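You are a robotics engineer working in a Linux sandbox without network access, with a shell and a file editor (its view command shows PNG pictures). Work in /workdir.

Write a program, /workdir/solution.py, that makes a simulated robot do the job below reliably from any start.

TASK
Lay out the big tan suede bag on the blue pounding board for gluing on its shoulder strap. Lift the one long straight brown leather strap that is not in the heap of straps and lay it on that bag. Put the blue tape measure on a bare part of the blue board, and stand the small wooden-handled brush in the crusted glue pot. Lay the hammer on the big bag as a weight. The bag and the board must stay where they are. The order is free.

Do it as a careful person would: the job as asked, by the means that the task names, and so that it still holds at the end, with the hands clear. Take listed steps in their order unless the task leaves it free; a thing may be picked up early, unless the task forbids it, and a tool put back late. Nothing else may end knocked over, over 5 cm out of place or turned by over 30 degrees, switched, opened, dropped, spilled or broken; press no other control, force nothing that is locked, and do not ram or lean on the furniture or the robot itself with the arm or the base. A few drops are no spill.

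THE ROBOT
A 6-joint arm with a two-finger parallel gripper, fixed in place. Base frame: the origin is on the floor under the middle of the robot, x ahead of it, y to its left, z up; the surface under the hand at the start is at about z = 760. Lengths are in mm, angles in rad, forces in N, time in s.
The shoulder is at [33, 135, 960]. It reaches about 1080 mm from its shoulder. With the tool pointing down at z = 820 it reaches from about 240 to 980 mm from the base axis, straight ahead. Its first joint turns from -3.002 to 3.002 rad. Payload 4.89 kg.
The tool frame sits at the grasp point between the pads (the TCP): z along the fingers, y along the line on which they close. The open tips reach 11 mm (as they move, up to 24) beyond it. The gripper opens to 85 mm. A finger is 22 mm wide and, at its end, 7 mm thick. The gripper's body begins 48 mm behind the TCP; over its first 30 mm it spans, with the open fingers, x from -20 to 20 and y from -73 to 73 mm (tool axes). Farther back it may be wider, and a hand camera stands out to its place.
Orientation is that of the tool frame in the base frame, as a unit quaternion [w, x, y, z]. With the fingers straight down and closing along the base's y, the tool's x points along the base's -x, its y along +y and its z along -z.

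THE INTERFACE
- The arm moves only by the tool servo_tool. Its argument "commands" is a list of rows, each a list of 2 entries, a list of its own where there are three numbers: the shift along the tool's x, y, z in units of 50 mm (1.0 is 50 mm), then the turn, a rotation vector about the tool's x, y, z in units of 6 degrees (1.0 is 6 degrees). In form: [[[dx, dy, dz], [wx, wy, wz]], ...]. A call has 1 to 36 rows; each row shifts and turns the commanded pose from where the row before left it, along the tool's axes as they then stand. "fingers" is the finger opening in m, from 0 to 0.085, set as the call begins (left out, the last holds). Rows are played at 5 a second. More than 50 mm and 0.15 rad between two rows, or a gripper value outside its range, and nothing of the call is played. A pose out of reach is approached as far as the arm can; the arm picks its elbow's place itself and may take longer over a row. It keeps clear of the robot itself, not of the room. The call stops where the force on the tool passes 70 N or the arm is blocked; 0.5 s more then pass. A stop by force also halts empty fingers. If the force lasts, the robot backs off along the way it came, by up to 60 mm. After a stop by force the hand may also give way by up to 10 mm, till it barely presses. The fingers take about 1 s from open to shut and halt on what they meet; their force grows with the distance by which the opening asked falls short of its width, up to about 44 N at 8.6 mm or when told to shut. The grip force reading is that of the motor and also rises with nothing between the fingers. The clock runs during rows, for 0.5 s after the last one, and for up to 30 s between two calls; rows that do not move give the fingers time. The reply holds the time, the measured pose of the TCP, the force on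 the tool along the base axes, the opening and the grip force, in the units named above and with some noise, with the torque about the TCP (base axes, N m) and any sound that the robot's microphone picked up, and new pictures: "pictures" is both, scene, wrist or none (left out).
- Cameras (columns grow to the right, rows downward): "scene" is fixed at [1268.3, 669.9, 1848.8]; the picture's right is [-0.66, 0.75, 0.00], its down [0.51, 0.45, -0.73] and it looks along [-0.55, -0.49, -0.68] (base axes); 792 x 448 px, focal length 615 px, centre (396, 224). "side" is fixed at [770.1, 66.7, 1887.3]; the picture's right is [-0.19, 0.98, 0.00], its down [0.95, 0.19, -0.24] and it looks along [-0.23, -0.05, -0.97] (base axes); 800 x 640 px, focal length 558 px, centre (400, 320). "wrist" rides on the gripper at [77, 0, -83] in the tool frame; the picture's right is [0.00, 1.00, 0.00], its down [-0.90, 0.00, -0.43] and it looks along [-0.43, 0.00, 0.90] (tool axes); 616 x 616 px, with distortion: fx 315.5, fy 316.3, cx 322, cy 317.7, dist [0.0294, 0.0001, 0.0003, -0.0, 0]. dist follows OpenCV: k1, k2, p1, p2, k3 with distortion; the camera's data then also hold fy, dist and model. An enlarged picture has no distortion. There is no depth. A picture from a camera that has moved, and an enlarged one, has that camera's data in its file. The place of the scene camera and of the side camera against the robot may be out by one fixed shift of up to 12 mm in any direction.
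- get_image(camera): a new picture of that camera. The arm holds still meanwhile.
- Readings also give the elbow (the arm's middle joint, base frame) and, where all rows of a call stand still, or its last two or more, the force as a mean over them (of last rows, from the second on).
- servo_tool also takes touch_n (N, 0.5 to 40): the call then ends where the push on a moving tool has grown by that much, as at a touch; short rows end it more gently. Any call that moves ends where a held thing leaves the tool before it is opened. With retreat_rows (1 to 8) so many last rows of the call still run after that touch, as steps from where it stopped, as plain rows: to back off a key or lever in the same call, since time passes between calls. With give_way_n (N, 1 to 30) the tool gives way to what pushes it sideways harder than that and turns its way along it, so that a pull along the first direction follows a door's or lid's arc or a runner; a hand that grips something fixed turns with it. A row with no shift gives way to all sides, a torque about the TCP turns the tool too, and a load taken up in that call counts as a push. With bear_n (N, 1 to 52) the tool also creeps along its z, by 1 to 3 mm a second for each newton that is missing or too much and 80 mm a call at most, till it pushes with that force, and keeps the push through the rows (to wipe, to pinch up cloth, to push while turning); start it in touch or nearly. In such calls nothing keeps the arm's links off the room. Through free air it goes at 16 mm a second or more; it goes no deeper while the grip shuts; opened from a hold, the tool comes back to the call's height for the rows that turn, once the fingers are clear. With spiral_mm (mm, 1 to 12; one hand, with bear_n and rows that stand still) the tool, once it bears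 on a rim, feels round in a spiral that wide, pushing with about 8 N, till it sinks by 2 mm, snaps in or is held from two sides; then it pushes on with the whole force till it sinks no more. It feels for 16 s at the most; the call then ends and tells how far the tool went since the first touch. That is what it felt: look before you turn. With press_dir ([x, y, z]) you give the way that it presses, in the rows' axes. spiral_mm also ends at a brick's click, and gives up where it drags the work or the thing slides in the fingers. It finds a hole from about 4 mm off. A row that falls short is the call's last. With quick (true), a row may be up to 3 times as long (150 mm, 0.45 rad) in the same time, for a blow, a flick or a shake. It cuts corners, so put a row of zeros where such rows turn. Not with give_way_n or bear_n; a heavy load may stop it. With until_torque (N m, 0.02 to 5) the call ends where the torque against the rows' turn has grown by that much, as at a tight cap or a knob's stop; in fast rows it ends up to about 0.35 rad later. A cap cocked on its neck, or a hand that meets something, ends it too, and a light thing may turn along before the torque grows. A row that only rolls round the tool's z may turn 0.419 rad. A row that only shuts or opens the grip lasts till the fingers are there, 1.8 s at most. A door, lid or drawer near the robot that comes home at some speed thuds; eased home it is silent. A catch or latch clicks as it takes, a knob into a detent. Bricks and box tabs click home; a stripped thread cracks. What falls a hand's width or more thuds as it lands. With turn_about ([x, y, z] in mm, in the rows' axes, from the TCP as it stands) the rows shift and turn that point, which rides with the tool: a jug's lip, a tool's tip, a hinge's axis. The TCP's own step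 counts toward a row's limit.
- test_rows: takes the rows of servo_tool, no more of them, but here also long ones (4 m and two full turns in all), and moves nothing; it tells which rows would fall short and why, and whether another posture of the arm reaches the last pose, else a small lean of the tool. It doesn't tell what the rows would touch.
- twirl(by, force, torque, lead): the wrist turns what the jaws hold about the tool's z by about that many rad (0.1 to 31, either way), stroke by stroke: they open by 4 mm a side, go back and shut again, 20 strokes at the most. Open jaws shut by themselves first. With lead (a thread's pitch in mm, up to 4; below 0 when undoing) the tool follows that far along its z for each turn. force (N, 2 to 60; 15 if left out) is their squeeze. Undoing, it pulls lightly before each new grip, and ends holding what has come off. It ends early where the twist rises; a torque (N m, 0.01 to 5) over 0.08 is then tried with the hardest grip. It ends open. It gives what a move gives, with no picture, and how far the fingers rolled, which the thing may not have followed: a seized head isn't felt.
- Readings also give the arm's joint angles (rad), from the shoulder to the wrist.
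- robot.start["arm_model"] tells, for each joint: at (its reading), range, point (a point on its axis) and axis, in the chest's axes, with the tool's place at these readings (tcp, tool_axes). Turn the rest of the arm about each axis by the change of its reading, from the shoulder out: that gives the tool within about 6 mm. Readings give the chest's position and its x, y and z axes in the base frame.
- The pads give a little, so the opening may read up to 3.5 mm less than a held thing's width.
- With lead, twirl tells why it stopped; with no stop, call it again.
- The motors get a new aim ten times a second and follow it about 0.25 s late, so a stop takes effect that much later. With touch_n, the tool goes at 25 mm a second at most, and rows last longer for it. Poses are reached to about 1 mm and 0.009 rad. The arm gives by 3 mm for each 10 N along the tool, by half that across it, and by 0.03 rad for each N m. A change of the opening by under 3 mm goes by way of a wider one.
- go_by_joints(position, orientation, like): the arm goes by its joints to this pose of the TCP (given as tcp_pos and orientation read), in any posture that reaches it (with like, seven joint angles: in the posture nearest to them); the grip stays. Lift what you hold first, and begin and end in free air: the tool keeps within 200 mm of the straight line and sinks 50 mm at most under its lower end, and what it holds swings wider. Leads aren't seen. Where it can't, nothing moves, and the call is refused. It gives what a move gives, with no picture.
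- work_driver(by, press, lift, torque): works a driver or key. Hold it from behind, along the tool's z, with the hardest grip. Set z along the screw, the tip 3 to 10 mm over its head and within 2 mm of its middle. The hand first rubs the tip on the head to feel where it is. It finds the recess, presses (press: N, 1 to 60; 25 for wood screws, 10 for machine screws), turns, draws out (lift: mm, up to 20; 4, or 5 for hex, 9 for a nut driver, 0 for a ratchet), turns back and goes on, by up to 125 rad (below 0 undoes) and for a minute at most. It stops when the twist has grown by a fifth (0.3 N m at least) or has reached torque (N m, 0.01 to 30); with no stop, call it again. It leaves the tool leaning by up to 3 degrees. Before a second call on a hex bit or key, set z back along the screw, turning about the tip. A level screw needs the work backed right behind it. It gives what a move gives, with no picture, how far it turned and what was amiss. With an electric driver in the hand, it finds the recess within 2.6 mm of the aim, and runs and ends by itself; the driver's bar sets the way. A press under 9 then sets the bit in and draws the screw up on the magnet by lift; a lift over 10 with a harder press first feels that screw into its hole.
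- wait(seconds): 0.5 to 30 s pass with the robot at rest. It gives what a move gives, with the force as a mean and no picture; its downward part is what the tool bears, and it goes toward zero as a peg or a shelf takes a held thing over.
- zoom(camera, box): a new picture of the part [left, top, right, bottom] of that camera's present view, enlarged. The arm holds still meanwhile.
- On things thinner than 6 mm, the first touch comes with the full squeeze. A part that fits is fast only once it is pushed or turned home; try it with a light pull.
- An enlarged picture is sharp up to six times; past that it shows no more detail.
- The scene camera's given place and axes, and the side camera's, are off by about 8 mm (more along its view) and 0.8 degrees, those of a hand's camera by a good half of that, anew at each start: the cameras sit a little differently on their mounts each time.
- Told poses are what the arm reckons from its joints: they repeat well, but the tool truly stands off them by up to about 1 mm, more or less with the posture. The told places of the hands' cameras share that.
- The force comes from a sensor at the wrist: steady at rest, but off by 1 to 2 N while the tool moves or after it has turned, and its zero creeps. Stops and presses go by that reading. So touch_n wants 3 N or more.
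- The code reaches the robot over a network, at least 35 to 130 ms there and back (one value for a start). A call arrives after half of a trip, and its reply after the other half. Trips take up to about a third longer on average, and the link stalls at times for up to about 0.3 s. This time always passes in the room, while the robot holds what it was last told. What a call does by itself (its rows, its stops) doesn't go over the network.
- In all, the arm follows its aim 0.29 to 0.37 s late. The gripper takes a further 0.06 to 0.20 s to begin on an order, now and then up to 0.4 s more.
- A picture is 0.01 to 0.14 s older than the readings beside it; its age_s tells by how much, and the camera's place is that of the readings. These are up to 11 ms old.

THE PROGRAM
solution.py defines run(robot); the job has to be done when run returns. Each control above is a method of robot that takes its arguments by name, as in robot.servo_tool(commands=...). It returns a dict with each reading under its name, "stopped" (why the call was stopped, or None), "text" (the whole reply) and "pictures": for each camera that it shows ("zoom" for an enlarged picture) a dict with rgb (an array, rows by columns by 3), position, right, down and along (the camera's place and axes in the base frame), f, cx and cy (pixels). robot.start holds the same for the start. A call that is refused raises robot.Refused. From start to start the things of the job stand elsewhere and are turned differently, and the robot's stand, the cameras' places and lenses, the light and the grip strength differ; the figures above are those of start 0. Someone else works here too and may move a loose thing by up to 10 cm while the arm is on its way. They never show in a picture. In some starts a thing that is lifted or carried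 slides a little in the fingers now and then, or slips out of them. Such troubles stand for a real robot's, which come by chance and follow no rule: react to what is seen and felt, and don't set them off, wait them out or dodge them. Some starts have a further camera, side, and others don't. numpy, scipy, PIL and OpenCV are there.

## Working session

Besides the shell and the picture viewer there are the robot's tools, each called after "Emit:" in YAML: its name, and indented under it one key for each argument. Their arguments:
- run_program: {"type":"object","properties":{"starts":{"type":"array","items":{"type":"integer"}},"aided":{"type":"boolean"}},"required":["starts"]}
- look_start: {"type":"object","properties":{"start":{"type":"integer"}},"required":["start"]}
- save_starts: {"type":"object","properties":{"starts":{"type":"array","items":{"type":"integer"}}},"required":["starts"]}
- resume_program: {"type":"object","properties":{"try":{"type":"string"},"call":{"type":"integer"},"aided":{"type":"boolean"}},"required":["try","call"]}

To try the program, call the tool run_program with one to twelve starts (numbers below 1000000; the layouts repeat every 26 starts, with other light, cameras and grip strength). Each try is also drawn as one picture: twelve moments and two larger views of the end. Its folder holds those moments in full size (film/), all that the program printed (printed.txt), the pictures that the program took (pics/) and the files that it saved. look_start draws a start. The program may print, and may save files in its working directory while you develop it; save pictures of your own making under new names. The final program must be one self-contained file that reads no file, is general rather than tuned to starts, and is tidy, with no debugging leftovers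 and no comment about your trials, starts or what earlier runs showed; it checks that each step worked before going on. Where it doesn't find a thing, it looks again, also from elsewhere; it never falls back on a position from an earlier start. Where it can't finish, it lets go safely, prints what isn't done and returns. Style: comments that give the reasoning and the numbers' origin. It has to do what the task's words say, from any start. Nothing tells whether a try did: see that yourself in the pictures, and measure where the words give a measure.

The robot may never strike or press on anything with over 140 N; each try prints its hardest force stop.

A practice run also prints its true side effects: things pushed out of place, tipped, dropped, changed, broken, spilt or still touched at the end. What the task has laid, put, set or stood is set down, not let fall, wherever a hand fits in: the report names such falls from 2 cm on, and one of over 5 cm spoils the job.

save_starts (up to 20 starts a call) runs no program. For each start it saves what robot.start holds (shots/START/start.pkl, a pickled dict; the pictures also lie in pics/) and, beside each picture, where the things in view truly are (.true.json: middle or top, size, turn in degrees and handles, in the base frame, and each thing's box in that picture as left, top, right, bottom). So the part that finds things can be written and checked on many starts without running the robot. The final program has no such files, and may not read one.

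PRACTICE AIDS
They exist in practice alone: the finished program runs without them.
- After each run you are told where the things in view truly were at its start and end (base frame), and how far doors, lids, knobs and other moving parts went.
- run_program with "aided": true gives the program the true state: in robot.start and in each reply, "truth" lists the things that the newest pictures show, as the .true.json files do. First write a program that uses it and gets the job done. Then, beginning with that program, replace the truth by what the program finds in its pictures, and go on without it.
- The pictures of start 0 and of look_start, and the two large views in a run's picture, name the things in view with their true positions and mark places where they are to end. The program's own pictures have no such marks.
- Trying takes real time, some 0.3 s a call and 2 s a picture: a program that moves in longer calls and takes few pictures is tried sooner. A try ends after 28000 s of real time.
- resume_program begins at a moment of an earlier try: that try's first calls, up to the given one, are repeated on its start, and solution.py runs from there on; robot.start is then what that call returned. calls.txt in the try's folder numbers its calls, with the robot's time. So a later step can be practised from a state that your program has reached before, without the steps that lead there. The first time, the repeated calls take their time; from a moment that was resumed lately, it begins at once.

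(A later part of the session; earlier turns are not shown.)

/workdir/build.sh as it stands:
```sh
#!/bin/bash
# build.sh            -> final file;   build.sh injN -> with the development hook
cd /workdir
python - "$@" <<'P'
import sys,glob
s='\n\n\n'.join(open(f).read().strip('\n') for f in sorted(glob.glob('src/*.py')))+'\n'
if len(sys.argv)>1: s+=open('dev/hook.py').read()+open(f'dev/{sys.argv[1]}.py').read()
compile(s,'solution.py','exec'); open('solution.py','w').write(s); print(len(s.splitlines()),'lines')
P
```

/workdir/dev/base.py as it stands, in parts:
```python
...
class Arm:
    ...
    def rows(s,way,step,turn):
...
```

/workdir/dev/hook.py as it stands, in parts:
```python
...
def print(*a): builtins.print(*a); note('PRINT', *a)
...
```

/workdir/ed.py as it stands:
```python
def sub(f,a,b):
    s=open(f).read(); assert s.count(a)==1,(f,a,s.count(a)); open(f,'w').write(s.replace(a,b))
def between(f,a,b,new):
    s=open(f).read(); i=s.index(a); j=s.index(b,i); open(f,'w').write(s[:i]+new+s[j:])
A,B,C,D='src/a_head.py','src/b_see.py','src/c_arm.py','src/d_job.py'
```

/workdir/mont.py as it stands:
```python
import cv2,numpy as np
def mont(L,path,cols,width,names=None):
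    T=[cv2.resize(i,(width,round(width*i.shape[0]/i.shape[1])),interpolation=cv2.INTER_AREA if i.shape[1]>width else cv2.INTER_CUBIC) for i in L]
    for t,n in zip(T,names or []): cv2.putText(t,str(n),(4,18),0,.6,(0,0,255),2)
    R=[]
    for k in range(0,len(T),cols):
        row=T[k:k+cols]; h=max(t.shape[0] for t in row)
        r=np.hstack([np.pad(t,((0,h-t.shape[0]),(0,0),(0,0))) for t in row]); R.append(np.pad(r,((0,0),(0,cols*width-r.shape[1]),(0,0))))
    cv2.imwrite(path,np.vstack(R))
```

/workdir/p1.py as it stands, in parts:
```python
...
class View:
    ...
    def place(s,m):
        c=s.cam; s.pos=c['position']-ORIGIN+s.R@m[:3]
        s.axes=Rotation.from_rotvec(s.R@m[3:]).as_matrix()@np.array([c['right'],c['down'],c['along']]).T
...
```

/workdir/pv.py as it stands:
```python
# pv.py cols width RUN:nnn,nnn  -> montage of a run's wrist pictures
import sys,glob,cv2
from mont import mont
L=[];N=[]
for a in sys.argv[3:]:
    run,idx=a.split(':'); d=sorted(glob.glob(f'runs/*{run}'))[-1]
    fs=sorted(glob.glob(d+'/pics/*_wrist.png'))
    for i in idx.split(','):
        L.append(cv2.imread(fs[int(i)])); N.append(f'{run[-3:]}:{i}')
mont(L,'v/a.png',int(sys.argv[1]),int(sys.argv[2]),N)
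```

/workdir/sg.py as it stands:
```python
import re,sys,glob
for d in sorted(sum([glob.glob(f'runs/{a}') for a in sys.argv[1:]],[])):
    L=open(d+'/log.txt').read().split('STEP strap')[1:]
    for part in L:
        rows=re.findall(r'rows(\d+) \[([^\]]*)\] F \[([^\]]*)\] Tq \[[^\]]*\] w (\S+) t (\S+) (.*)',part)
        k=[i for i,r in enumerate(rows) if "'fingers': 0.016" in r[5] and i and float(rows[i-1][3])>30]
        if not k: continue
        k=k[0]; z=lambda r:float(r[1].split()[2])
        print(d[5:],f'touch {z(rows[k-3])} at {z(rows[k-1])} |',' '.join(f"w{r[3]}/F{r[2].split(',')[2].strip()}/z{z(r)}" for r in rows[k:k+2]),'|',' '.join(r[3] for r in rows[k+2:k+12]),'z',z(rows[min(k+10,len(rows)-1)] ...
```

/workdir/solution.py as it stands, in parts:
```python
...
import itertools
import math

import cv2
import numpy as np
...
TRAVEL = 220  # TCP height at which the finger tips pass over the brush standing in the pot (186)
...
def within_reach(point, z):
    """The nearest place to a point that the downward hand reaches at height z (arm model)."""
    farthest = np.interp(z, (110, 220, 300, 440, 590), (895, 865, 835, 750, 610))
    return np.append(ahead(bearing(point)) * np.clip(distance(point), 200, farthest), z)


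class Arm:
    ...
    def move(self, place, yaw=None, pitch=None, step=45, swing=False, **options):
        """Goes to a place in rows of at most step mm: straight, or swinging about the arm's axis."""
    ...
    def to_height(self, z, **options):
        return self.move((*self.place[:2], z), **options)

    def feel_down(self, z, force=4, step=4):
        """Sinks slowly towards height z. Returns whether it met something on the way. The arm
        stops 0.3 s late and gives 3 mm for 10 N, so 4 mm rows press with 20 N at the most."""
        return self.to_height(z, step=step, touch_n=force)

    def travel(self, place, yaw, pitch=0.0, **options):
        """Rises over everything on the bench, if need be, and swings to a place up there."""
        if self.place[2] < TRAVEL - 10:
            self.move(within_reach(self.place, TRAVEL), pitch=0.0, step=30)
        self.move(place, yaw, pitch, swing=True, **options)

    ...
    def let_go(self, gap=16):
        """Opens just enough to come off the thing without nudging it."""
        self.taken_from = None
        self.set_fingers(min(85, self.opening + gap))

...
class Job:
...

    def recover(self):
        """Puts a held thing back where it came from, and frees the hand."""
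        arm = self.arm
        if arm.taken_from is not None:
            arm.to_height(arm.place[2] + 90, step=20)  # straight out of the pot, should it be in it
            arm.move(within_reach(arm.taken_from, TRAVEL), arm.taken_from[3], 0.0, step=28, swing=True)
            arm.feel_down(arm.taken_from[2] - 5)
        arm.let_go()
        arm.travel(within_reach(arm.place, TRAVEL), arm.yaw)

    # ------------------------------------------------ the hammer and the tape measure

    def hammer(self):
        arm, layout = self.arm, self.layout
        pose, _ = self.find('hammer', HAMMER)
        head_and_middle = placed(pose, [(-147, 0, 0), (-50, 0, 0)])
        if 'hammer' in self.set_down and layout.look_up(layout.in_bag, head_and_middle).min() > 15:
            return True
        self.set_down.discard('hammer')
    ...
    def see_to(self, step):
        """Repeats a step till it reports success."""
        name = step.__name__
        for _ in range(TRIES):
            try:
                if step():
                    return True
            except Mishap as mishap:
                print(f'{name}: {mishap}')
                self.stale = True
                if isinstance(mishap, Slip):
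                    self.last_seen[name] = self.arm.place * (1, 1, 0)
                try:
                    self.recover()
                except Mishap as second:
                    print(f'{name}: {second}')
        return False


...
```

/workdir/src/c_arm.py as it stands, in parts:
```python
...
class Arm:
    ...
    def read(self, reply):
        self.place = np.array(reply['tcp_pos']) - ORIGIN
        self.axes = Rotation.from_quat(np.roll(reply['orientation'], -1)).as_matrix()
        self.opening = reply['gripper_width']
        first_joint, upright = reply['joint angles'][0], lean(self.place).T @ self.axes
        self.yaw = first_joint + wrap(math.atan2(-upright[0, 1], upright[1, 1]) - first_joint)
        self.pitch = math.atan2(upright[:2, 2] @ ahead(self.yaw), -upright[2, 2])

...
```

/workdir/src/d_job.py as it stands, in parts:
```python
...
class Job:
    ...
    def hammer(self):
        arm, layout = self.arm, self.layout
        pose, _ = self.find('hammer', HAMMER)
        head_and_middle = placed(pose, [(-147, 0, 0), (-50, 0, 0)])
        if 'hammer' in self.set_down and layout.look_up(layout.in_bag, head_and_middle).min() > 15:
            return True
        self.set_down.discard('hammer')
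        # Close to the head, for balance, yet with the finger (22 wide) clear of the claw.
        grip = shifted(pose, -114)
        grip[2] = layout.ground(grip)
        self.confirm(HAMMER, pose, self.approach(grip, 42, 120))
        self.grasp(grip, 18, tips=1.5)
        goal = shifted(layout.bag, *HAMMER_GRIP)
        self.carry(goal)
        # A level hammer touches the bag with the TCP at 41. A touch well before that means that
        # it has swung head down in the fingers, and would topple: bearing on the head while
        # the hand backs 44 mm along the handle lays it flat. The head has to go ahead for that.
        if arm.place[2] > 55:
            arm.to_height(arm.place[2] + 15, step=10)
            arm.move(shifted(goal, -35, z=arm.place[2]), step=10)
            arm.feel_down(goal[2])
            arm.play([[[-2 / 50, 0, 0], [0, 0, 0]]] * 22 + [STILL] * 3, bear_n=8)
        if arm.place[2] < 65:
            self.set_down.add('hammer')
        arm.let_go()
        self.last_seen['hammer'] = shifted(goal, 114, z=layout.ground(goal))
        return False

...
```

Emit:
run_program:
  starts: [212,204,230,206,189,208,213,214,226,233,220,256]
  aided: true

```text
start 212: the program ran to its end; ended at 359 s after 212 calls; force stops 0; side effects: none; picture: runs/033_start212/film.png
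truly, at the start (base frame, mm): long shoulder strap middle [400.0, -151.0, 761.0], its own corners [[379.0, 169.0, 761.0], [395.0, -471.0, 761.0], [421.0, -470.0, 761.0], [405.0, 169.0, 761.0]], 100% lying open; suede shoulder bag middle [754.0, 212.0, 788.0]; tape measure middle [520.0, -255.0, 793.0], turned -141.0 degrees; pounding board top [825.0, 135.0, 770.0], turned -87.0 degrees; glue brush middle [354.0, -182.0, 763.0], turned 90.0 degrees; crusted glue pot middle [488.0, -628.0, 801.0], turned -78.0 degrees; cobbler's hammer middle [685.0, -408.0, 774.0], turned -90.0 degrees; blue pounding board middle [825.0, 135.0, 765.0], turned -87.0 degrees; front D-ring middle [819.0, 253.0, 786.0], turned 74.0 degrees
truly, at the end (base frame, mm): long shoulder strap middle [804.0, 211.0, 792.0], its own corners [[1053.0, 409.0, 781.0], [546.0, 31.0, 833.0], [560.0, 10.0, 827.0], [1068.0, 388.0, 779.0]], 100% lying open; suede shoulder bag middle [754.0, 212.0, 786.0]; tape measure middle [659.0, -71.0, 803.0], turned 178.0 degrees; pounding board top [825.0, 135.0, 770.0], turned -87.0 degrees; glue brush middle [527.0, -606.0, 868.0], turned -150.0 degrees; crusted glue pot middle [498.0, -623.0, 801.0], turned -78.0 degrees; cobbler's hammer middle [853.0, 36.0, 793.0], turned -57.0 degrees
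All done.

start 204: the program ran to its end; ended at 395 s after 230 calls; force stops 0; side effects: none; picture: runs/033_start204/film.png
truly, at the start (base frame, mm): long shoulder strap middle [401.0, -251.0, 764.0], its own corners [[378.0, 68.0, 761.0], [401.0, -571.0, 761.0], [427.0, -570.0, 761.0], [404.0, 69.0, 761.0]], 100% lying open; suede shoulder bag middle [754.0, 112.0, 788.0]; tape measure middle [323.0, -32.0, 793.0], turned 49.0 degrees; pounding board top [825.0, 35.0, 770.0], turned -87.0 degrees; glue brush middle [361.0, -291.0, 764.0], turned 170.0 degrees; crusted glue pot middle [498.0, -485.0, 801.0], turned 95.0 degrees; cobbler's hammer middle [685.0, -508.0, 774.0], turned -90.0 degrees
truly, at the end (base frame, mm): long shoulder strap middle [803.0, 116.0, 792.0], its own corners [[1045.0, 321.0, 778.0], [547.0, -67.0, 833.0], [562.0, -88.0, 827.0], [1061.0, 301.0, 778.0]], 100% lying open; suede shoulder bag middle [754.0, 113.0, 786.0]; tape measure middle [658.0, -176.0, 803.0], turned 0.0 degrees; pounding board top [825.0, 35.0, 770.0], turned -87.0 degrees; glue brush middle [529.0, -453.0, 868.0], turned -132.0 degrees; crusted glue pot middle [508.0, -476.0, 801.0], turned 96.0 degrees; cobbler's hammer middle [849.0, -49.0, 793.0], turned -55.0 degrees
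hammer: it slipped out of the fingers
All done.

start 230: the program ran to its end; ended at 360 s after 210 calls; force stops 0; side effects: none; picture: runs/033_start230/film.png
truly, at the start (base frame, mm): long shoulder strap middle [401.0, -251.0, 764.0], its own corners [[378.0, 68.0, 761.0], [401.0, -571.0, 761.0], [427.0, -570.0, 761.0], [404.0, 69.0, 761.0]], 100% lying open; suede shoulder bag middle [754.0, 112.0, 788.0]; tape measure middle [323.0, -32.0, 793.0], turned 49.0 degrees; pounding board top [825.0, 35.0, 770.0], turned -87.0 degrees; glue brush middle [361.0, -291.0, 764.0], turned 170.0 degrees; crusted glue pot middle [498.0, -485.0, 801.0], turned 95.0 degrees; cobbler's hammer middle [685.0, -508.0, 774.0], turned -90.0 degrees
truly, at the end (base frame, mm): long shoulder strap middle [806.0, 117.0, 792.0], its own corners [[1059.0, 310.0, 779.0], [544.0, -57.0, 838.0], [558.0, -78.0, 831.0], [1073.0, 289.0, 776.0]], 100% lying open; suede shoulder bag middle [754.0, 113.0, 786.0]; tape measure middle [658.0, -173.0, 803.0], turned -1.0 degrees; pounding board top [825.0, 35.0, 770.0], turned -87.0 degrees; glue brush middle [527.0, -453.0, 868.0], turned -131.0 degrees; crusted glue pot middle [505.0, -478.0, 801.0], turned 95.0 degrees; cobbler's hammer middle [847.0, -55.0, 793.0], turned -56.0 degrees
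All done.

start 206: the program ran to its end; ended at 391 s after 230 calls; force stops 0; side effects: cobbler's hammer was let fall 2 cm into its place; picture: runs/033_start206/film.png
truly, at the start (base frame, mm): long shoulder strap middle [401.0, -2.0, 763.0], its own corners [[380.0, 316.0, 761.0], [398.0, -321.0, 761.0], [424.0, -320.0, 761.0], [406.0, 317.0, 761.0]], 100% lying open; suede shoulder bag middle [754.0, 362.0, 788.0]; tape measure middle [349.0, 48.0, 793.0], turned 83.0 degrees; pounding board top [825.0, 285.0, 770.0], turned -87.0 degrees; glue brush middle [441.0, -107.0, 765.0], turned 113.0 degrees; crusted glue pot middle [430.0, -445.0, 801.0], turned 148.0 degrees; cobbler's hammer middle [685.0, -258.0, 774.0], turned -90.0 degrees
truly, at the end (base frame, mm): long shoulder strap middle [808.0, 379.0, 791.0], its own corners [[1059.0, 572.0, 774.0], [548.0, 203.0, 840.0], [562.0, 182.0, 833.0], [1073.0, 551.0, 767.0]], 100% lying open; suede shoulder bag middle [749.0, 366.0, 786.0]; tape measure middle [660.0, 73.0, 803.0], turned 0.0 degrees; pounding board top [825.0, 285.0, 770.0], turned -87.0 degrees; glue brush middle [458.0, -414.0, 868.0], turned -130.0 degrees; crusted glue pot middle [437.0, -439.0, 801.0], turned 149.0 degrees; cobbler's hammer middle [847.0, 200.0, 793.0], turned -56.0 degrees
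hammer: it slipped out of the fingers
All done.

start 189: the program ran to its end; ended at 359 s after 210 calls; force stops 0; side effects: none; picture: runs/033_start189/film.png
truly, at the start (base frame, mm): long shoulder strap middle [390.0, 176.0, 763.0], its own corners [[149.0, 386.0, 761.0], [611.0, -55.0, 761.0], [629.0, -37.0, 761.0], [167.0, 405.0, 761.0]], 100% lying open; suede shoulder bag middle [383.0, 683.0, 788.0]; tape measure middle [240.0, 206.0, 793.0], turned -178.0 degrees; pounding board top [488.0, 678.0, 770.0], turned -42.0 degrees; glue brush middle [492.0, 167.0, 767.0], turned -160.0 degrees; crusted glue pot middle [685.0, -122.0, 801.0], turned -24.0 degrees; cobbler's hammer middle [773.0, 196.0, 774.0], turned -45.0 degrees
truly, at the end (base frame, mm): long shoulder strap middle [410.0, 722.0, 792.0], its own corners [[447.0, 1038.0, 779.0], [353.0, 413.0, 838.0], [378.0, 409.0, 832.0], [472.0, 1033.0, 775.0]], 100% lying open; suede shoulder bag middle [378.0, 682.0, 786.0]; tape measure middle [519.0, 413.0, 803.0], turned -135.0 degrees; pounding board top [488.0, 678.0, 770.0], turned -42.0 degrees; glue brush middle [689.0, -89.0, 868.0], turned -93.0 degrees; crusted glue pot middle [685.0, -119.0, 801.0], turned -25.0 degrees; cobbler's hammer middle [562.0, 636.0, 793.0], turned -10.0 degrees
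All done.

start 208: the program ran to its end; ended at 360 s after 211 calls; force stops 0; side effects: none; picture: runs/033_start208/film.png
truly, at the start (base frame, mm): long shoulder strap middle [350.0, -51.0, 761.0], its own corners [[329.0, 269.0, 761.0], [345.0, -371.0, 761.0], [371.0, -370.0, 761.0], [355.0, 269.0, 761.0]], 100% lying open; suede shoulder bag middle [704.0, 312.0, 788.0]; tape measure middle [432.0, -27.0, 793.0], turned 73.0 degrees; pounding board top [775.0, 235.0, 770.0], turned -87.0 degrees; glue brush middle [331.0, -115.0, 766.0], turned -173.0 degrees; crusted glue pot middle [460.0, -289.0, 801.0], turned -104.0 degrees; cobbler's hammer middle [635.0, -308.0, 774.0], turned -90.0 degrees; leather offcut middle [779.0, -281.0, 761.0], its own corners [[818.0, -245.0, 761.0], [729.0, -298.0, 761.0], [740.0, -317.0, 761.0], [829.0, -263.0, 761.0]], 100% lying open
truly, at the end (base frame, mm): long shoulder strap middle [751.0, 312.0, 792.0], its own corners [[1007.0, 500.0, 781.0], [489.0, 137.0, 835.0], [503.0, 116.0, 828.0], [1021.0, 479.0, 777.0]], 100% lying open; suede shoulder bag middle [704.0, 313.0, 786.0]; tape measure middle [606.0, 24.0, 803.0], turned -1.0 degrees; pounding board top [775.0, 235.0, 770.0], turned -87.0 degrees; glue brush middle [477.0, -254.0, 868.0], turned -116.0 degrees; crusted glue pot middle [462.0, -285.0, 801.0], turned -104.0 degrees; cobbler's hammer middle [793.0, 147.0, 794.0], turned -56.0 degrees; leather offcut middle [779.0, -281.0, 761.0], its own corners [[818.0, -245.0, 761.0], [729.0, -298.0, 761.0], [740.0, -317.0, 761.0], [829.0, -263.0, 761.0]], 100% lying open
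All done.

start 213: the program ran to its end; ended at 366 s after 212 calls; force stops 0; side effects: none; picture: runs/033_start213/film.png
truly, at the start (base frame, mm): long shoulder strap middle [400.0, 149.0, 762.0], its own corners [[379.0, 469.0, 761.0], [394.0, -170.0, 761.0], [420.0, -170.0, 761.0], [405.0, 469.0, 761.0]], 100% lying open; suede shoulder bag middle [754.0, 512.0, 788.0]; tape measure middle [285.0, 314.0, 793.0], turned -104.0 degrees; pounding board top [825.0, 435.0, 770.0], turned -87.0 degrees; glue brush middle [338.0, 10.0, 763.0], turned 143.0 degrees; crusted glue pot middle [510.0, -269.0, 801.0], turned -8.0 degrees; cobbler's hammer middle [685.0, -108.0, 774.0], turned -90.0 degrees; leather offcut middle [829.0, -81.0, 761.0], its own corners [[868.0, -45.0, 761.0], [779.0, -98.0, 761.0], [790.0, -117.0, 761.0], [879.0, -63.0, 761.0]], 100% lying open
truly, at the end (base frame, mm): long shoulder strap middle [780.0, 495.0, 793.0], its own corners [[1033.0, 688.0, 787.0], [518.0, 319.0, 823.0], [532.0, 299.0, 816.0], [1047.0, 666.0, 783.0]], 100% lying open; suede shoulder bag middle [754.0, 513.0, 786.0]; tape measure middle [660.0, 224.0, 803.0], turned 179.0 degrees; pounding board top [825.0, 435.0, 770.0], turned -87.0 degrees; glue brush middle [526.0, -227.0, 868.0], turned -111.0 degrees; crusted glue pot middle [515.0, -257.0, 801.0], turned -8.0 degrees; cobbler's hammer middle [848.0, 345.0, 793.0], turned -57.0 degrees
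All done.

start 214: the program ran to its end; ended at 481 s after 287 calls; force stops 0; side effects: none; picture: runs/033_start214/film.png
truly, at the start (base frame, mm): long shoulder strap middle [400.0, -1.0, 762.0], its own corners [[379.0, 318.0, 761.0], [394.0, -320.0, 761.0], [420.0, -320.0, 761.0], [405.0, 319.0, 761.0]], 100% lying open; suede shoulder bag middle [754.0, 362.0, 788.0]; tape measure middle [310.0, 228.0, 793.0], turned -154.0 degrees; pounding board top [825.0, 285.0, 770.0], turned -87.0 degrees; glue brush middle [363.0, -133.0, 763.0], turned 138.0 degrees; crusted glue pot middle [460.0, -464.0, 801.0], turned -124.0 degrees; cobbler's hammer middle [685.0, -258.0, 774.0], turned -90.0 degrees
truly, at the end (base frame, mm): long shoulder strap middle [798.0, 373.0, 794.0], its own corners [[1065.0, 545.0, 777.0], [527.0, 216.0, 846.0], [539.0, 194.0, 839.0], [1077.0, 523.0, 770.0]], 100% lying open; suede shoulder bag middle [754.0, 362.0, 786.0]; tape measure middle [660.0, 75.0, 803.0], turned 180.0 degrees; pounding board top [825.0, 285.0, 770.0], turned -87.0 degrees; glue brush middle [488.0, -434.0, 868.0], turned -130.0 degrees; crusted glue pot middle [465.0, -460.0, 801.0], turned -123.0 degrees; cobbler's hammer middle [844.0, 199.0, 793.0], turned -55.0 degrees
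strap: the fingers shut to 0 mm, not to about 5 mm
All done.

start 226: the program ran to its end; ended at 440 s after 258 calls; force stops 0; side effects: none; picture: runs/033_start226/film.png
truly, at the start (base frame, mm): long shoulder strap middle [400.0, -151.0, 761.0], its own corners [[378.0, 169.0, 761.0], [398.0, -471.0, 761.0], [424.0, -470.0, 761.0], [404.0, 169.0, 761.0]], 100% lying open; suede shoulder bag middle [754.0, 212.0, 788.0]; tape measure middle [458.0, -43.0, 793.0], turned 91.0 degrees; pounding board top [825.0, 135.0, 770.0], turned -87.0 degrees; glue brush middle [432.0, -191.0, 765.0], turned 53.0 degrees; crusted glue pot middle [523.0, -464.0, 801.0], turned -102.0 degrees; cobbler's hammer middle [685.0, -408.0, 774.0], turned -90.0 degrees
truly, at the end (base frame, mm): long shoulder strap middle [800.0, 217.0, 793.0], its own corners [[1057.0, 405.0, 781.0], [537.0, 45.0, 838.0], [550.0, 24.0, 831.0], [1070.0, 383.0, 777.0]], 100% lying open; suede shoulder bag middle [754.0, 212.0, 786.0]; tape measure middle [658.0, -76.0, 803.0], turned 180.0 degrees; pounding board top [825.0, 135.0, 770.0], turned -87.0 degrees; glue brush middle [552.0, -429.0, 868.0], turned 51.0 degrees; crusted glue pot middle [533.0, -451.0, 801.0], turned -102.0 degrees; cobbler's hammer middle [844.0, 47.0, 793.0], turned -56.0 degrees
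tape: it slipped out of the fingers
All done.

start 233: the program ran to its end; ended at 396 s after 230 calls; force stops 0; side effects: none; picture: runs/033_start233/film.png
truly, at the start (base frame, mm): long shoulder strap middle [351.0, -51.0, 761.0], its own corners [[329.0, 269.0, 761.0], [346.0, -371.0, 761.0], [372.0, -370.0, 761.0], [355.0, 269.0, 761.0]], 100% lying open; suede shoulder bag middle [704.0, 312.0, 788.0]; tape measure middle [395.0, 43.0, 793.0], turned 95.0 degrees; pounding board top [775.0, 235.0, 770.0], turned -87.0 degrees; glue brush middle [420.0, -116.0, 764.0], turned -173.0 degrees; crusted glue pot middle [475.0, -259.0, 801.0], turned 173.0 degrees; cobbler's hammer middle [635.0, -308.0, 774.0], turned -90.0 degrees
truly, at the end (base frame, mm): long shoulder strap middle [751.0, 314.0, 792.0], its own corners [[1004.0, 506.0, 781.0], [490.0, 138.0, 835.0], [504.0, 117.0, 829.0], [1019.0, 484.0, 778.0]], 100% lying open; suede shoulder bag middle [704.0, 312.0, 786.0]; tape measure middle [607.0, 21.0, 803.0], turned 0.0 degrees; pounding board top [775.0, 235.0, 770.0], turned -87.0 degrees; glue brush middle [493.0, -218.0, 868.0], turned 68.0 degrees; crusted glue pot middle [482.0, -245.0, 801.0], turned 175.0 degrees; cobbler's hammer middle [793.0, 148.0, 793.0], turned -55.0 degrees; leather offcut middle [779.0, -281.0, 761.0], its own corners [[818.0, -245.0, 761.0], [729.0, -298.0, 761.0], [740.0, -317.0, 761.0], [829.0, -264.0, 761.0]], 100% lying open
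hammer: it slipped out of the fingers
All done.

start 220: the program ran to its end; ended at 374 s after 230 calls; force stops 0; side effects: none; picture: runs/033_start220/film.png
truly, at the start (base frame, mm): long shoulder strap middle [351.0, -101.0, 762.0], its own corners [[329.0, 218.0, 761.0], [348.0, -421.0, 761.0], [374.0, -420.0, 761.0], [355.0, 219.0, 761.0]], 100% lying open; suede shoulder bag middle [704.0, 262.0, 788.0]; tape measure middle [473.0, -32.0, 793.0], turned -59.0 degrees; pounding board top [775.0, 185.0, 770.0], turned -87.0 degrees; glue brush middle [416.0, -197.0, 763.0], turned -130.0 degrees; crusted glue pot middle [457.0, -379.0, 801.0], turned -80.0 degrees; cobbler's hammer middle [635.0, -358.0, 774.0], turned -90.0 degrees
truly, at the end (base frame, mm): long shoulder strap middle [750.0, 266.0, 791.0], its own corners [[997.0, 466.0, 780.0], [495.0, 81.0, 834.0], [510.0, 61.0, 828.0], [1012.0, 445.0, 776.0]], 100% lying open; suede shoulder bag middle [699.0, 266.0, 786.0]; tape measure middle [610.0, -28.0, 786.0], turned -83.0 degrees; pounding board top [775.0, 185.0, 770.0], turned -87.0 degrees; glue brush middle [481.0, -343.0, 868.0], turned -122.0 degrees; crusted glue pot middle [463.0, -372.0, 801.0], turned -81.0 degrees; cobbler's hammer middle [794.0, 101.0, 794.0], turned -54.0 degrees
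tape: it slipped out of the fingers
All done.

start 256: the program ran to its end; ended at 367 s after 210 calls; force stops 0; side effects: none; picture: runs/033_start256/film.png
truly, at the start (base frame, mm): long shoulder strap middle [401.0, -251.0, 764.0], its own corners [[378.0, 68.0, 761.0], [401.0, -571.0, 761.0], [427.0, -570.0, 761.0], [404.0, 69.0, 761.0]], 100% lying open; suede shoulder bag middle [754.0, 112.0, 788.0]; tape measure middle [323.0, -32.0, 793.0], turned 49.0 degrees; pounding board top [825.0, 35.0, 770.0], turned -87.0 degrees; glue brush middle [361.0, -291.0, 764.0], turned 170.0 degrees; crusted glue pot middle [498.0, -485.0, 801.0], turned 95.0 degrees; cobbler's hammer middle [685.0, -508.0, 774.0], turned -90.0 degrees
truly, at the end (base frame, mm): long shoulder strap middle [795.0, 125.0, 794.0], its own corners [[1042.0, 323.0, 777.0], [535.0, -49.0, 841.0], [548.0, -70.0, 834.0], [1058.0, 302.0, 777.0]], 100% lying open; suede shoulder bag middle [754.0, 112.0, 786.0]; tape measure middle [657.0, -174.0, 803.0], turned 0.0 degrees; pounding board top [825.0, 35.0, 770.0], turned -87.0 degrees; glue brush middle [529.0, -451.0, 868.0], turned -132.0 degrees; crusted glue pot middle [507.0, -475.0, 801.0], turned 95.0 degrees; cobbler's hammer middle [850.0, -48.0, 794.0], turned -54.0 degrees
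All done.
```

```bash
cd /workdir; grep -n "STEP hammer" -A52 runs/033_start206/log.txt | head -62 | cut -c1-190; echo ------; grep -n "PRINT strap" -B16 -A3 runs/033_start214/log.txt | cut -c1-190; python sg.py '033*'
```

```text
29:STEP hammer
30-  28 rows17 [ 691.9 -335.6  222.1] F [0.6, 1.9, 0.2] Tq [-0.27, 0.05, 0.04] w 85.1 t 40.6 {'fingers': 0.085} 
31-  29 rows2 [ 691.7 -337.   221.8] F [0.5, 1.8, 0.4] Tq [-0.25, 0.03, 0.03] w 85.1 t 42.7  
32-  pic 9 hammer/find ([625.0, -258.0, 14.0], -90.0, 2, None)
33-   fit HAMMER r160 0.57 [ 639. -308.    0.] 269 err [50.  14.  -1.5]
34-  31 rows9 [ 642.4 -193.4  219.6] F [1.5, 5.6, 0.7] Tq [-0.78, 0.09, 0.15] w 42.0 t 45.5 {'fingers': 0.042} 
35-  32 rows3 [ 641.4 -193.1  119.8] F [1.3, 5.6, 0.5] Tq [-0.79, 0.06, 0.18] w 42.0 t 46.9  
36-  33 rows2 [ 641.5 -193.1  119.9] F [1.3, 5.7, 0.6] Tq [-0.81, 0.08, 0.16] w 42.0 t 48.1  
37-  pic 10 hammer/approach ([625.0, -258.0, 14.0], -90.0, 2, None)
38-   fit HAMMER r30 0.62 [ 640. -310.    0.] 270 err [52.  15.   0.2]
39-  35 rows1 [ 642.3 -194.6  119.9] F [1.4, 6.6, 0.4] Tq [-0.94, 0.09, 0.15] w 42.0 t 49.3  
40-  36 rows23 [ 642.7 -194.8   30.2] F [0.2, -1.6, 0.1] Tq [0.23, 0.02, 0.01] w 42.0 t 54.7 {'touch_n': 4} 
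41-  37 rows7 [ 642.8 -195.    22.7] F [-0.6, 0.8, 0.9] Tq [-0.15, -0.06, 0.0] w 42.0 t 56.5 {'touch_n': 4} stopped in row 6: the force on the tool changed by as much as was asked; the comma
42-  38 rows1 [ 642.8 -194.6   28. ] F [-0.1, 0.8, 0.1] Tq [-0.1, 0.0, -0.04] w 42.0 t 57.4  
43-  39 rows1 [ 643.  -194.5   26.1] F [-0.2, 1.1, 0.0] Tq [-0.16, -0.01, -0.02] w 42.0 t 58.4  
44-  40 rows3 [ 642.8 -194.4   26. ] F [-1.3, 1.1, 0.5] Tq [-0.07, 0.07, 0.05] w 18.7 t 60.3 {'fingers': 0.0} 
45-  41 rows6 [ 641.9 -194.9  140. ] F [-0.4, 0.5, 0.0] Tq [-0.06, -0.05, 0.0] w 0.0 t 62.3  
46-PRINT hammer: it slipped out of the fingers
47-  42 rows3 [ 641.9 -194.9  139.9] F [-0.2, 0.5, -0.3] Tq [-0.06, -0.02, -0.01] w 16.1 t 64.0 {'fingers': 0.016} 
48-  43 rows3 [ 641.5 -194.6  219.9] F [-0.1, 0.7, -0.9] Tq [-0.11, -0.02, -0.04] w 16.1 t 65.4  
49-  44 rows1 [ 642.5 -194.1  220. ] F [-0.1, 0.7, -0.6] Tq [-0.11, 0.0, -0.03] w 16.1 t 66.3  
50:STEP hammer
51-  45 rows10 [ 700.7 -213.2  220.2] F [-1.1, -4.8, -0.2] Tq [0.67, -0.07, -0.12] w 85.1 t 69.1 {'fingers': 0.085} 
52-  46 rows2 [ 700.7 -213.2  220.2] F [-0.9, -4.4, -0.5] Tq [0.63, -0.05, -0.14] w 85.1 t 70.2  
53-  pic 11 hammer/find ([643.0, -308.0, 20.0], -85.0, 3, None)
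54-   fit HAMMER r160 0.61 [ 660.9 -358.9    0. ] 274 err [52.3 13.4 -0.8]
55-  48 rows5 [ 716.5 -388.5  220.6] F [-0.9, -3.2, -0.5] Tq [0.45, -0.06, -0.1] w 85.1 t 72.3 {'fingers': 0.085} 
56-  49 rows2 [ 716.5 -388.3  220.6] F [-1.2, -3.2, -0.1] Tq [0.45, -0.09, -0.1] w 85.1 t 73.4  
57-  pic 12 hammer/find ([643.0, -308.0, 20.0], -85.0, 3, None)
58-   fit HAMMER r160 0.60 [ 660.4 -353.4    0. ] 275 err [46.7 13.4  0. ]
59-  51 rows8 [ 651.  -240.2  218.8] F [0.3, 0.2, -0.7] Tq [-0.03, 0.05, -0.02] w 42.0 t 76.1 {'fingers': 0.042} 
60-  52 rows3 [ 649.9 -239.7  120.6] F [-0.7, 0.1, -0.2] Tq [-0.03, -0.08, 0.0] w 42.0 t 77.4  
61-  53 rows2 [ 650.  -239.7  120.4] F [-0.4, 0.3, 0.1] Tq [-0.05, -0.04, 0.01] w 42.0 t 78.6  
62-  pic 13 hammer/approach ([643.0, -308.0, 20.0], -85.0, 3, None)
63-   fit HAMMER r30 0.59 [ 661.4 -361.4    0. ] 275 err [54.8 13.7 -0.3]
64-  55 rows1 [ 650.  -239.7  120.4] F [-0.5, 0.1, 0.2] Tq [0.0, -0.05, -0.01] w 42.0 t 79.9  
65-  56 rows23 [ 650.4 -239.8   30.5] F [-0.4, -0.2, 0.1] Tq [0.02, -0.05, -0.01] w 42.0 t 85.2 {'touch_n': 4} 
66-  57 rows7 [ 650.6 -239.9   22.8] F [0.9, 0.5, 0.7] Tq [-0.07, 0.14, 0.03] w 42.0 t 87.2 {'touch_n': 4} stopped in row 7: the force on the tool changed by as much as was asked; the comman
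67-  58 rows1 [ 650.6 -239.8   27.9] F [0.8, 0.2, 0.0] Tq [-0.03, 0.1, 0.0] w 42.0 t 88.2  
68-  59 rows1 [ 650.8 -239.7   26. ] F [1.1, 0.1, -0.3] Tq [-0.01, 0.15, 0.02] w 42.0 t 89.1  
69-  60 rows3 [ 650.8 -239.8   26.2] F [1.5, 0.1, -0.7] Tq [-0.1, 0.12, 0.06] w 18.5 t 91.1 {'fingers': 0.0} 
70-  61 rows6 [ 650.6 -240.   139.3] F [1.0, 0.5, -4.4] Tq [-0.08, 0.15, -0.01] w 18.5 t 93.1  
71-  62 rows20 [760.8 260.  139.8] F [0.3, -1.5, -4.3] Tq [0.21, 0.07, -0.04] w 18.5 t 97.8  
72-  63 rows2 [760.9 259.7 139.9] F [0.4, -1.9, -4.6] Tq [0.26, 0.07, -0.05] w 18.5 t 99.0  
73-  64 rows35 [760.5 260.6  50.6] F [0.8, 0.9, -2.8] Tq [-0.1, 0.13, 0.0] w 18.5 t 104.6 {'touch_n': 4} stopped in row 25: the force on the tool changed by as much as was asked; the command
74-  65 rows3 [760.7 260.5  52.1] F [-0.4, 0.4, 0.3] Tq [-0.04, -0.04, 0.03] w 34.8 t 106.2 {'fingers': 0.0345} 
75-RESULT False cpu 0.8
76:STEP hammer
77-  66 rows6 [760.  259.9 220.2] F [-0.3, -0.2, -0.4] Tq [0.04, -0.03, 0.01] w 34.8 t 108.1  
78-  67 rows9 [837.1 168.  246.8] F [-0.7, -4.2, -1.0] Tq [0.6, 0.01, -0.08] w 85.1 t 110.7 {'fingers': 0.085} 
79-  68 rows2 [837.1 168.  247.1] F [-0.8, -4.5, -0.9] Tq [0.64, 0.0, -0.07] w 85.1 t 111.8  
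80-  pic 14 hammer/find ([787.0, 194.0, 33.0], -57.0, 2, None)
81-   fit HAMMER r160 0.54 [826.1 160.7  21.9] 301 err [49.2 14.6 -1.6]
82-RESULT True cpu 0.3
83-STEP tape
84-  70 rows12 [349.7  59.1 219.9] F [-0.6, -4.3, -0.5] Tq [0.61, 0.01, -0.07] w 85.1 t 116.3 {'fingers': 0.085} 
85-  71 rows2 [350.   59.1 220. ] F [-0.9, -3.9, -0.3] Tq [0.55, -0.04, -0.08] w 85.1 t 117.5  
86-  pic 15 tape/find ([289.0, 48.0, 33.0], 83.0, 1, None)
87-   fit TAPE_ON_EDGE r160 0.69 [288.5  46.5   0. ] 82 err [-1.5  0.3 -1. ]
88-   fit TAPE_ON_SIDE r160 0.17 [272.  39.   0.] 69 err [-11.   15.8 -13.9]
89-   bare_spot [598.5734   73.84296  10.     ] 70.0
90-  73 rows10 [288.6  45.9 220.1] F [-1.2, -8.8, -1.1] Tq [1.25, 0.0, -0.19] w 60.1 t 120.5 {'fingers': 0.06} 
------
226-   trace 11 views 638 [ 346. -321.] [333. 316.]
227-   trace 11 views 638 [332. 316.] [ 348. -320.]
228-   trace 11 views 634 [330. 315.] [ 346. -319.]
229-   trace 11 views 110 [763. 395.] [870. 373.]
230-  175 rows9 [335.5 152.5 221.2] F [10.2, -4.4, 2.1] Tq [0.59, 1.37, -0.16] w 45.2 t 305.0 {'fingers': 0.045} 
231-  176 rows2 [337.  151.1 170. ] F [11.0, -4.2, 1.5] Tq [0.55, 1.45, -0.15] w 45.2 t 306.1  
232-  177 rows2 [337.  151.3 170.1] F [10.7, -4.3, 1.3] Tq [0.55, 1.4, -0.15] w 45.2 t 307.1  
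233-  pic 38 strap/approach ([340.0, -1.0, 1.0], None, None, 1.0)
234-   trace 1 views 326 [343. -10.] [334. 316.]
235-  179 rows1 [338.2 150.6 170.2] F [10.8, -4.6, 1.7] Tq [0.6, 1.44, -0.15] w 45.2 t 308.1  
236-  180 rows36 [338.6 150.8  29.5] F [-0.5, 0.3, 0.5] Tq [-0.03, -0.08, 0.01] w 45.2 t 316.0 {'touch_n': 4} 
237-  181 rows7 [338.1 150.8  21.7] F [0.8, 1.0, -0.4] Tq [-0.14, 0.12, -0.01] w 45.2 t 317.9 {'touch_n': 4} stopped in row 7: the force on the tool changed by as much as was asked; the comm
238-  182 rows1 [338.2 150.7  25.9] F [0.8, 0.1, -0.2] Tq [-0.02, 0.12, -0.03] w 45.2 t 318.7  
239-  183 rows1 [338.5 150.6  25.1] F [0.5, 0.1, 0.0] Tq [-0.01, 0.07, -0.03] w 45.2 t 319.6  
240-  184 rows3 [338.4 150.7  25.9] F [1.3, 0.1, 2.2] Tq [-0.03, 0.06, -0.01] w 15.8 t 321.8 {'fingers': 0.016} 
241-  185 rows3 [338.2 150.7  25.6] F [0.5, 0.0, 0.4] Tq [0.01, 0.06, -0.02] w 0.0 t 327.9 {'fingers': 0.0} 
242:PRINT strap: the fingers shut to 0 mm, not to about 5 mm
243-  186 rows3 [338.7 150.7  25.8] F [1.1, 0.7, 3.6] Tq [-0.11, 0.06, -0.01] w 15.5 t 329.3 {'fingers': 0.016} 
244-  187 rows7 [337.9 151.  219.1] F [0.3, -0.5, -0.6] Tq [0.07, 0.03, -0.03] w 15.8 t 331.4  
245-  188 rows1 [338.5 151.1 219.6] F [0.3, -0.3, -0.2] Tq [0.03, 0.05, -0.01] w 15.8 t 332.2  
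033_start189 touch 22.0 at 24.5 | w16.8/F1.0/z24.8 w3.5/F0.0/z25.0 | 3.5 3.5 3.5 3.5 3.5 3.5 3.5 3.5 3.5 3.5 z 75.1
033_start204 touch 21.4 at 23.3 | w16.8/F0.1/z23.8 w3.9/F0.0/z23.9 | 3.9 3.9 3.9 3.9 3.9 3.9 3.9 3.9 3.9 3.9 z 73.9
033_start206 touch 22.1 at 25.0 | w15.2/F2.3/z25.8 w3.3/F3.2/z25.6 | 3.3 3.3 3.3 3.3 3.3 3.3 3.3 3.3 3.3 3.3 z 74.6
033_start208 touch 21.9 at 24.4 | w14.3/F4.3/z24.7 w5.6/F0.2/z24.8 | 3.1 3.1 3.1 3.1 3.1 3.1 3.1 3.1 3.1 3.1 z 75.0
033_start212 touch 21.6 at 24.2 | w17.6/F-0.1/z24.3 w3.6/F-0.3/z24.4 | 3.6 3.6 3.6 3.6 3.6 3.6 3.6 3.6 3.6 3.6 z 75.3
033_start213 touch 21.9 at 24.2 | w16.8/F0.3/z25.0 w4.1/F-0.1/z24.8 | 4.1 3.6 3.6 3.6 3.6 3.6 3.6 3.6 3.6 3.6 z 75.2
033_start214 touch 21.7 at 25.1 | w15.8/F2.2/z25.9 w0.0/F0.4/z25.6 | 15.5 15.8 15.8 z 219.6
033_start214 touch 21.5 at 25.0 | w17.2/F2.0/z25.7 w3.3/F2.6/z25.9 | 3.3 3.3 3.3 3.3 3.3 3.3 3.3 3.3 3.3 3.3 z 74.3
033_start220 touch 22.1 at 24.5 | w17.3/F0.7/z24.8 w4.5/F0.0/z25.0 | 4.5 4.5 4.5 4.5 4.5 4.5 4.5 4.5 4.5 4.5 z 75.0
033_start226 touch 21.9 at 25.0 | w16.8/F1.2/z25.3 w3.6/F2.1/z24.9 | 3.6 3.6 3.6 3.6 3.6 3.6 3.6 3.6 3.6 3.6 z 75.2
033_start230 touch 21.9 at 24.0 | w17.6/F1.2/z24.4 w3.9/F-0.1/z24.6 | 3.9 3.5 3.5 3.5 3.5 3.5 3.5 3.5 3.5 3.9 z 75.0
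033_start233 touch 21.7 at 24.0 | w16.8/F1.4/z24.5 w3.6/F-0.1/z24.4 | 3.6 3.6 3.6 3.6 3.6 3.6 3.6 3.6 3.6 3.6 z 74.5
033_start256 touch 21.8 at 24.2 | w14.1/F0.0/z24.7 w5.5/F-0.2/z24.5 | 3.3 3.3 3.3 3.3 3.3 3.3 3.3 3.3 3.3 3.3 z 74.4
```

```bash
cd /workdir && python - <<'E'
import glob,re
for f in sorted(glob.glob('runs/0[23]*/log.txt')):
    step=None; out=[]
    L=open(f).read().splitlines()
    for i,l in enumerate(L):
        if l.startswith('STEP'): step=l.split()[1]
        m=re.match(r'\s+\d+ rows(\d+) \[\s*(\S+)\s+(\S+)\s+(\S+)\s*\].* w (\S+)',l)
        if m and step=='hammer' and 15<float(m[5])<22 and ('touch_n' in l or 'bear' in l) : out.append(('R' if 'bear' in l else '')+m[4])
    if out: print(f[5:17],*out,end=' | ')
E
```

```text
020_start140 41.7 | 020_start141 41.3 | 020_start142 75.7 R54.9 | 020_start143 43.7 | 020_start144 42.6 | 020_start145 42.3 | 020_start146 40.6 | 020_start147 49.5 | 020_start148 41.1 | 020_start149 41.1 | 020_start150 39.9 | 020_start151 40.4 | 023_start152 40.7 | 023_start154 43.9 | 023_start155 40.5 | 023_start161 40.5 | 023_start162 44.1 | 023_start165 41.1 | 025_start156 42.1 | 025_start163 41.3 | 025_start168 42.1 | 025_start174 40.9 | 025_start178 42.1 | 025_start180 40. | 025_start187 41. | 025_start188 63. R41.3 | 033_start189 41.2 | 033_start204 39.8 | 033_start206 50.6 | 033_start208 41.1 | 033_start212 77.4 77.6 R57.5 | 033_start213 46.6 | 033_start214 41.4 | 033_start220 46. | 033_start226 42.1 | 033_start230 42.4 | 033_start233 39.9 | 033_start256 41.3 | 
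```

```bash
cd /workdir && python - <<'E'
from ed import *
sub(D,"        if arm.place[2] > 55:\n","        if arm.place[2] > 47:\n")
sub(D,"A level hammer touches the bag with the TCP at 41. A touch well before that means that","A level hammer touches the bag with the TCP at 40 to 44. A touch before that means that")
E
python pv.py 4 400 $(for s in 212 204 230 206 189 208 213 214 226 233 220 256; do echo 033_start$s:-6; done)
```

```text
(no output)
```

View /workdir/v/a.png

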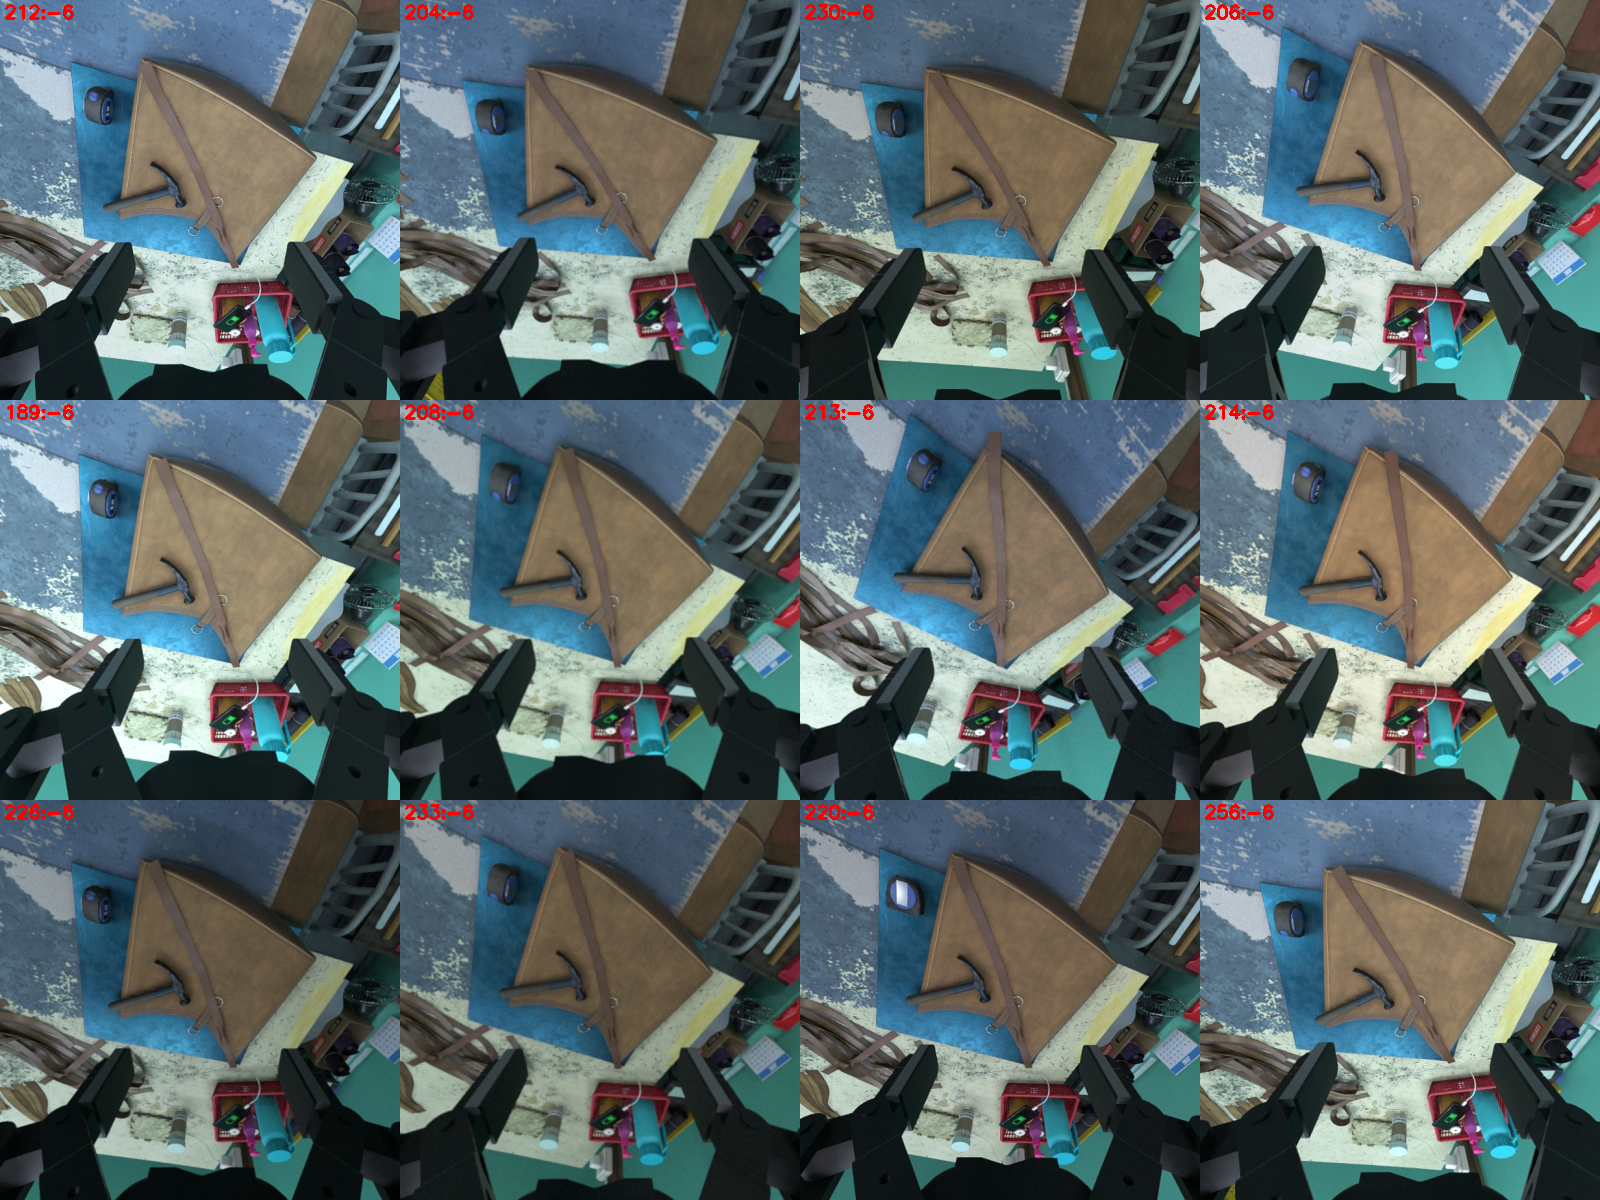

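```bash
cd /workdir && grep -h "" runs/0[123]*/printed.txt | grep -E "^(hammer|tape|brush|strap|bag):" | cut -c1-80 | sort | uniq -c | sort -rn | head -20
python - <<'E'
from ed import *
between(D,"    def recover(self):","    # ------------------------------------------------ the hammer and",'''    def recover(self):
        """Puts a held thing back where it came from, or down on the spot if the way back is
        barred, and frees the hand."""
        arm, back = self.arm, self.arm.taken_from
        if back is not None:
            with suppress(Mishap):
                arm.to_height(arm.place[2] + 90, step=20)  # straight out of the pot, should it be in it
                arm.move(within_reach(back, TRAVEL), back[3], 0.0, step=28, swing=True)
            with suppress(Mishap):
                arm.feel_down(back[2] - 5)
        with suppress(Mishap):
            arm.let_go()
            arm.travel(within_reach(arm.place, TRAVEL), arm.yaw)

''')
sub(D,'''                try:
                    self.recover()
                except Mishap as second:
                    print(f'{name}: {second}')
''','''                self.recover()
''')
sub(A,"import math\n","import math\nfrom contextlib import suppress\n")
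E
./build.sh; awk 'length>105' solution.py | wc -l; python -m pyflakes solution.py 2>&1 | head; grep -nE "truth|open\(|pickle|start [0-9]|trial|layout [0-9]" solution.py
```

```text
     70 brush: the brush is nowhere to be seen
     28 strap: the long strap is nowhere to be seen
     23 strap: it is no longer where it was seen
     19 tape: it slipped out of the fingers
     16 hammer: it slipped out of the fingers
      8 strap: it slipped out of the fingers
      8 hammer: it is no longer where it was seen
      8 brush: the fingers shut to 0 mm, not to about 13 mm
      7 brush: the pot is no longer where it was seen
      7 brush: it slipped out of the fingers
      4 tape: the tape is nowhere to be seen
      2 tape: a finger came down on something
      1 strap: the fingers shut to 7 mm, not to about 3 mm
      1 strap: the fingers shut to 22 mm, not to about 3 mm
      1 strap: the fingers shut to 0 mm, not to about 5 mm
989 lines
2
python3.13: No module named pyflakes
```

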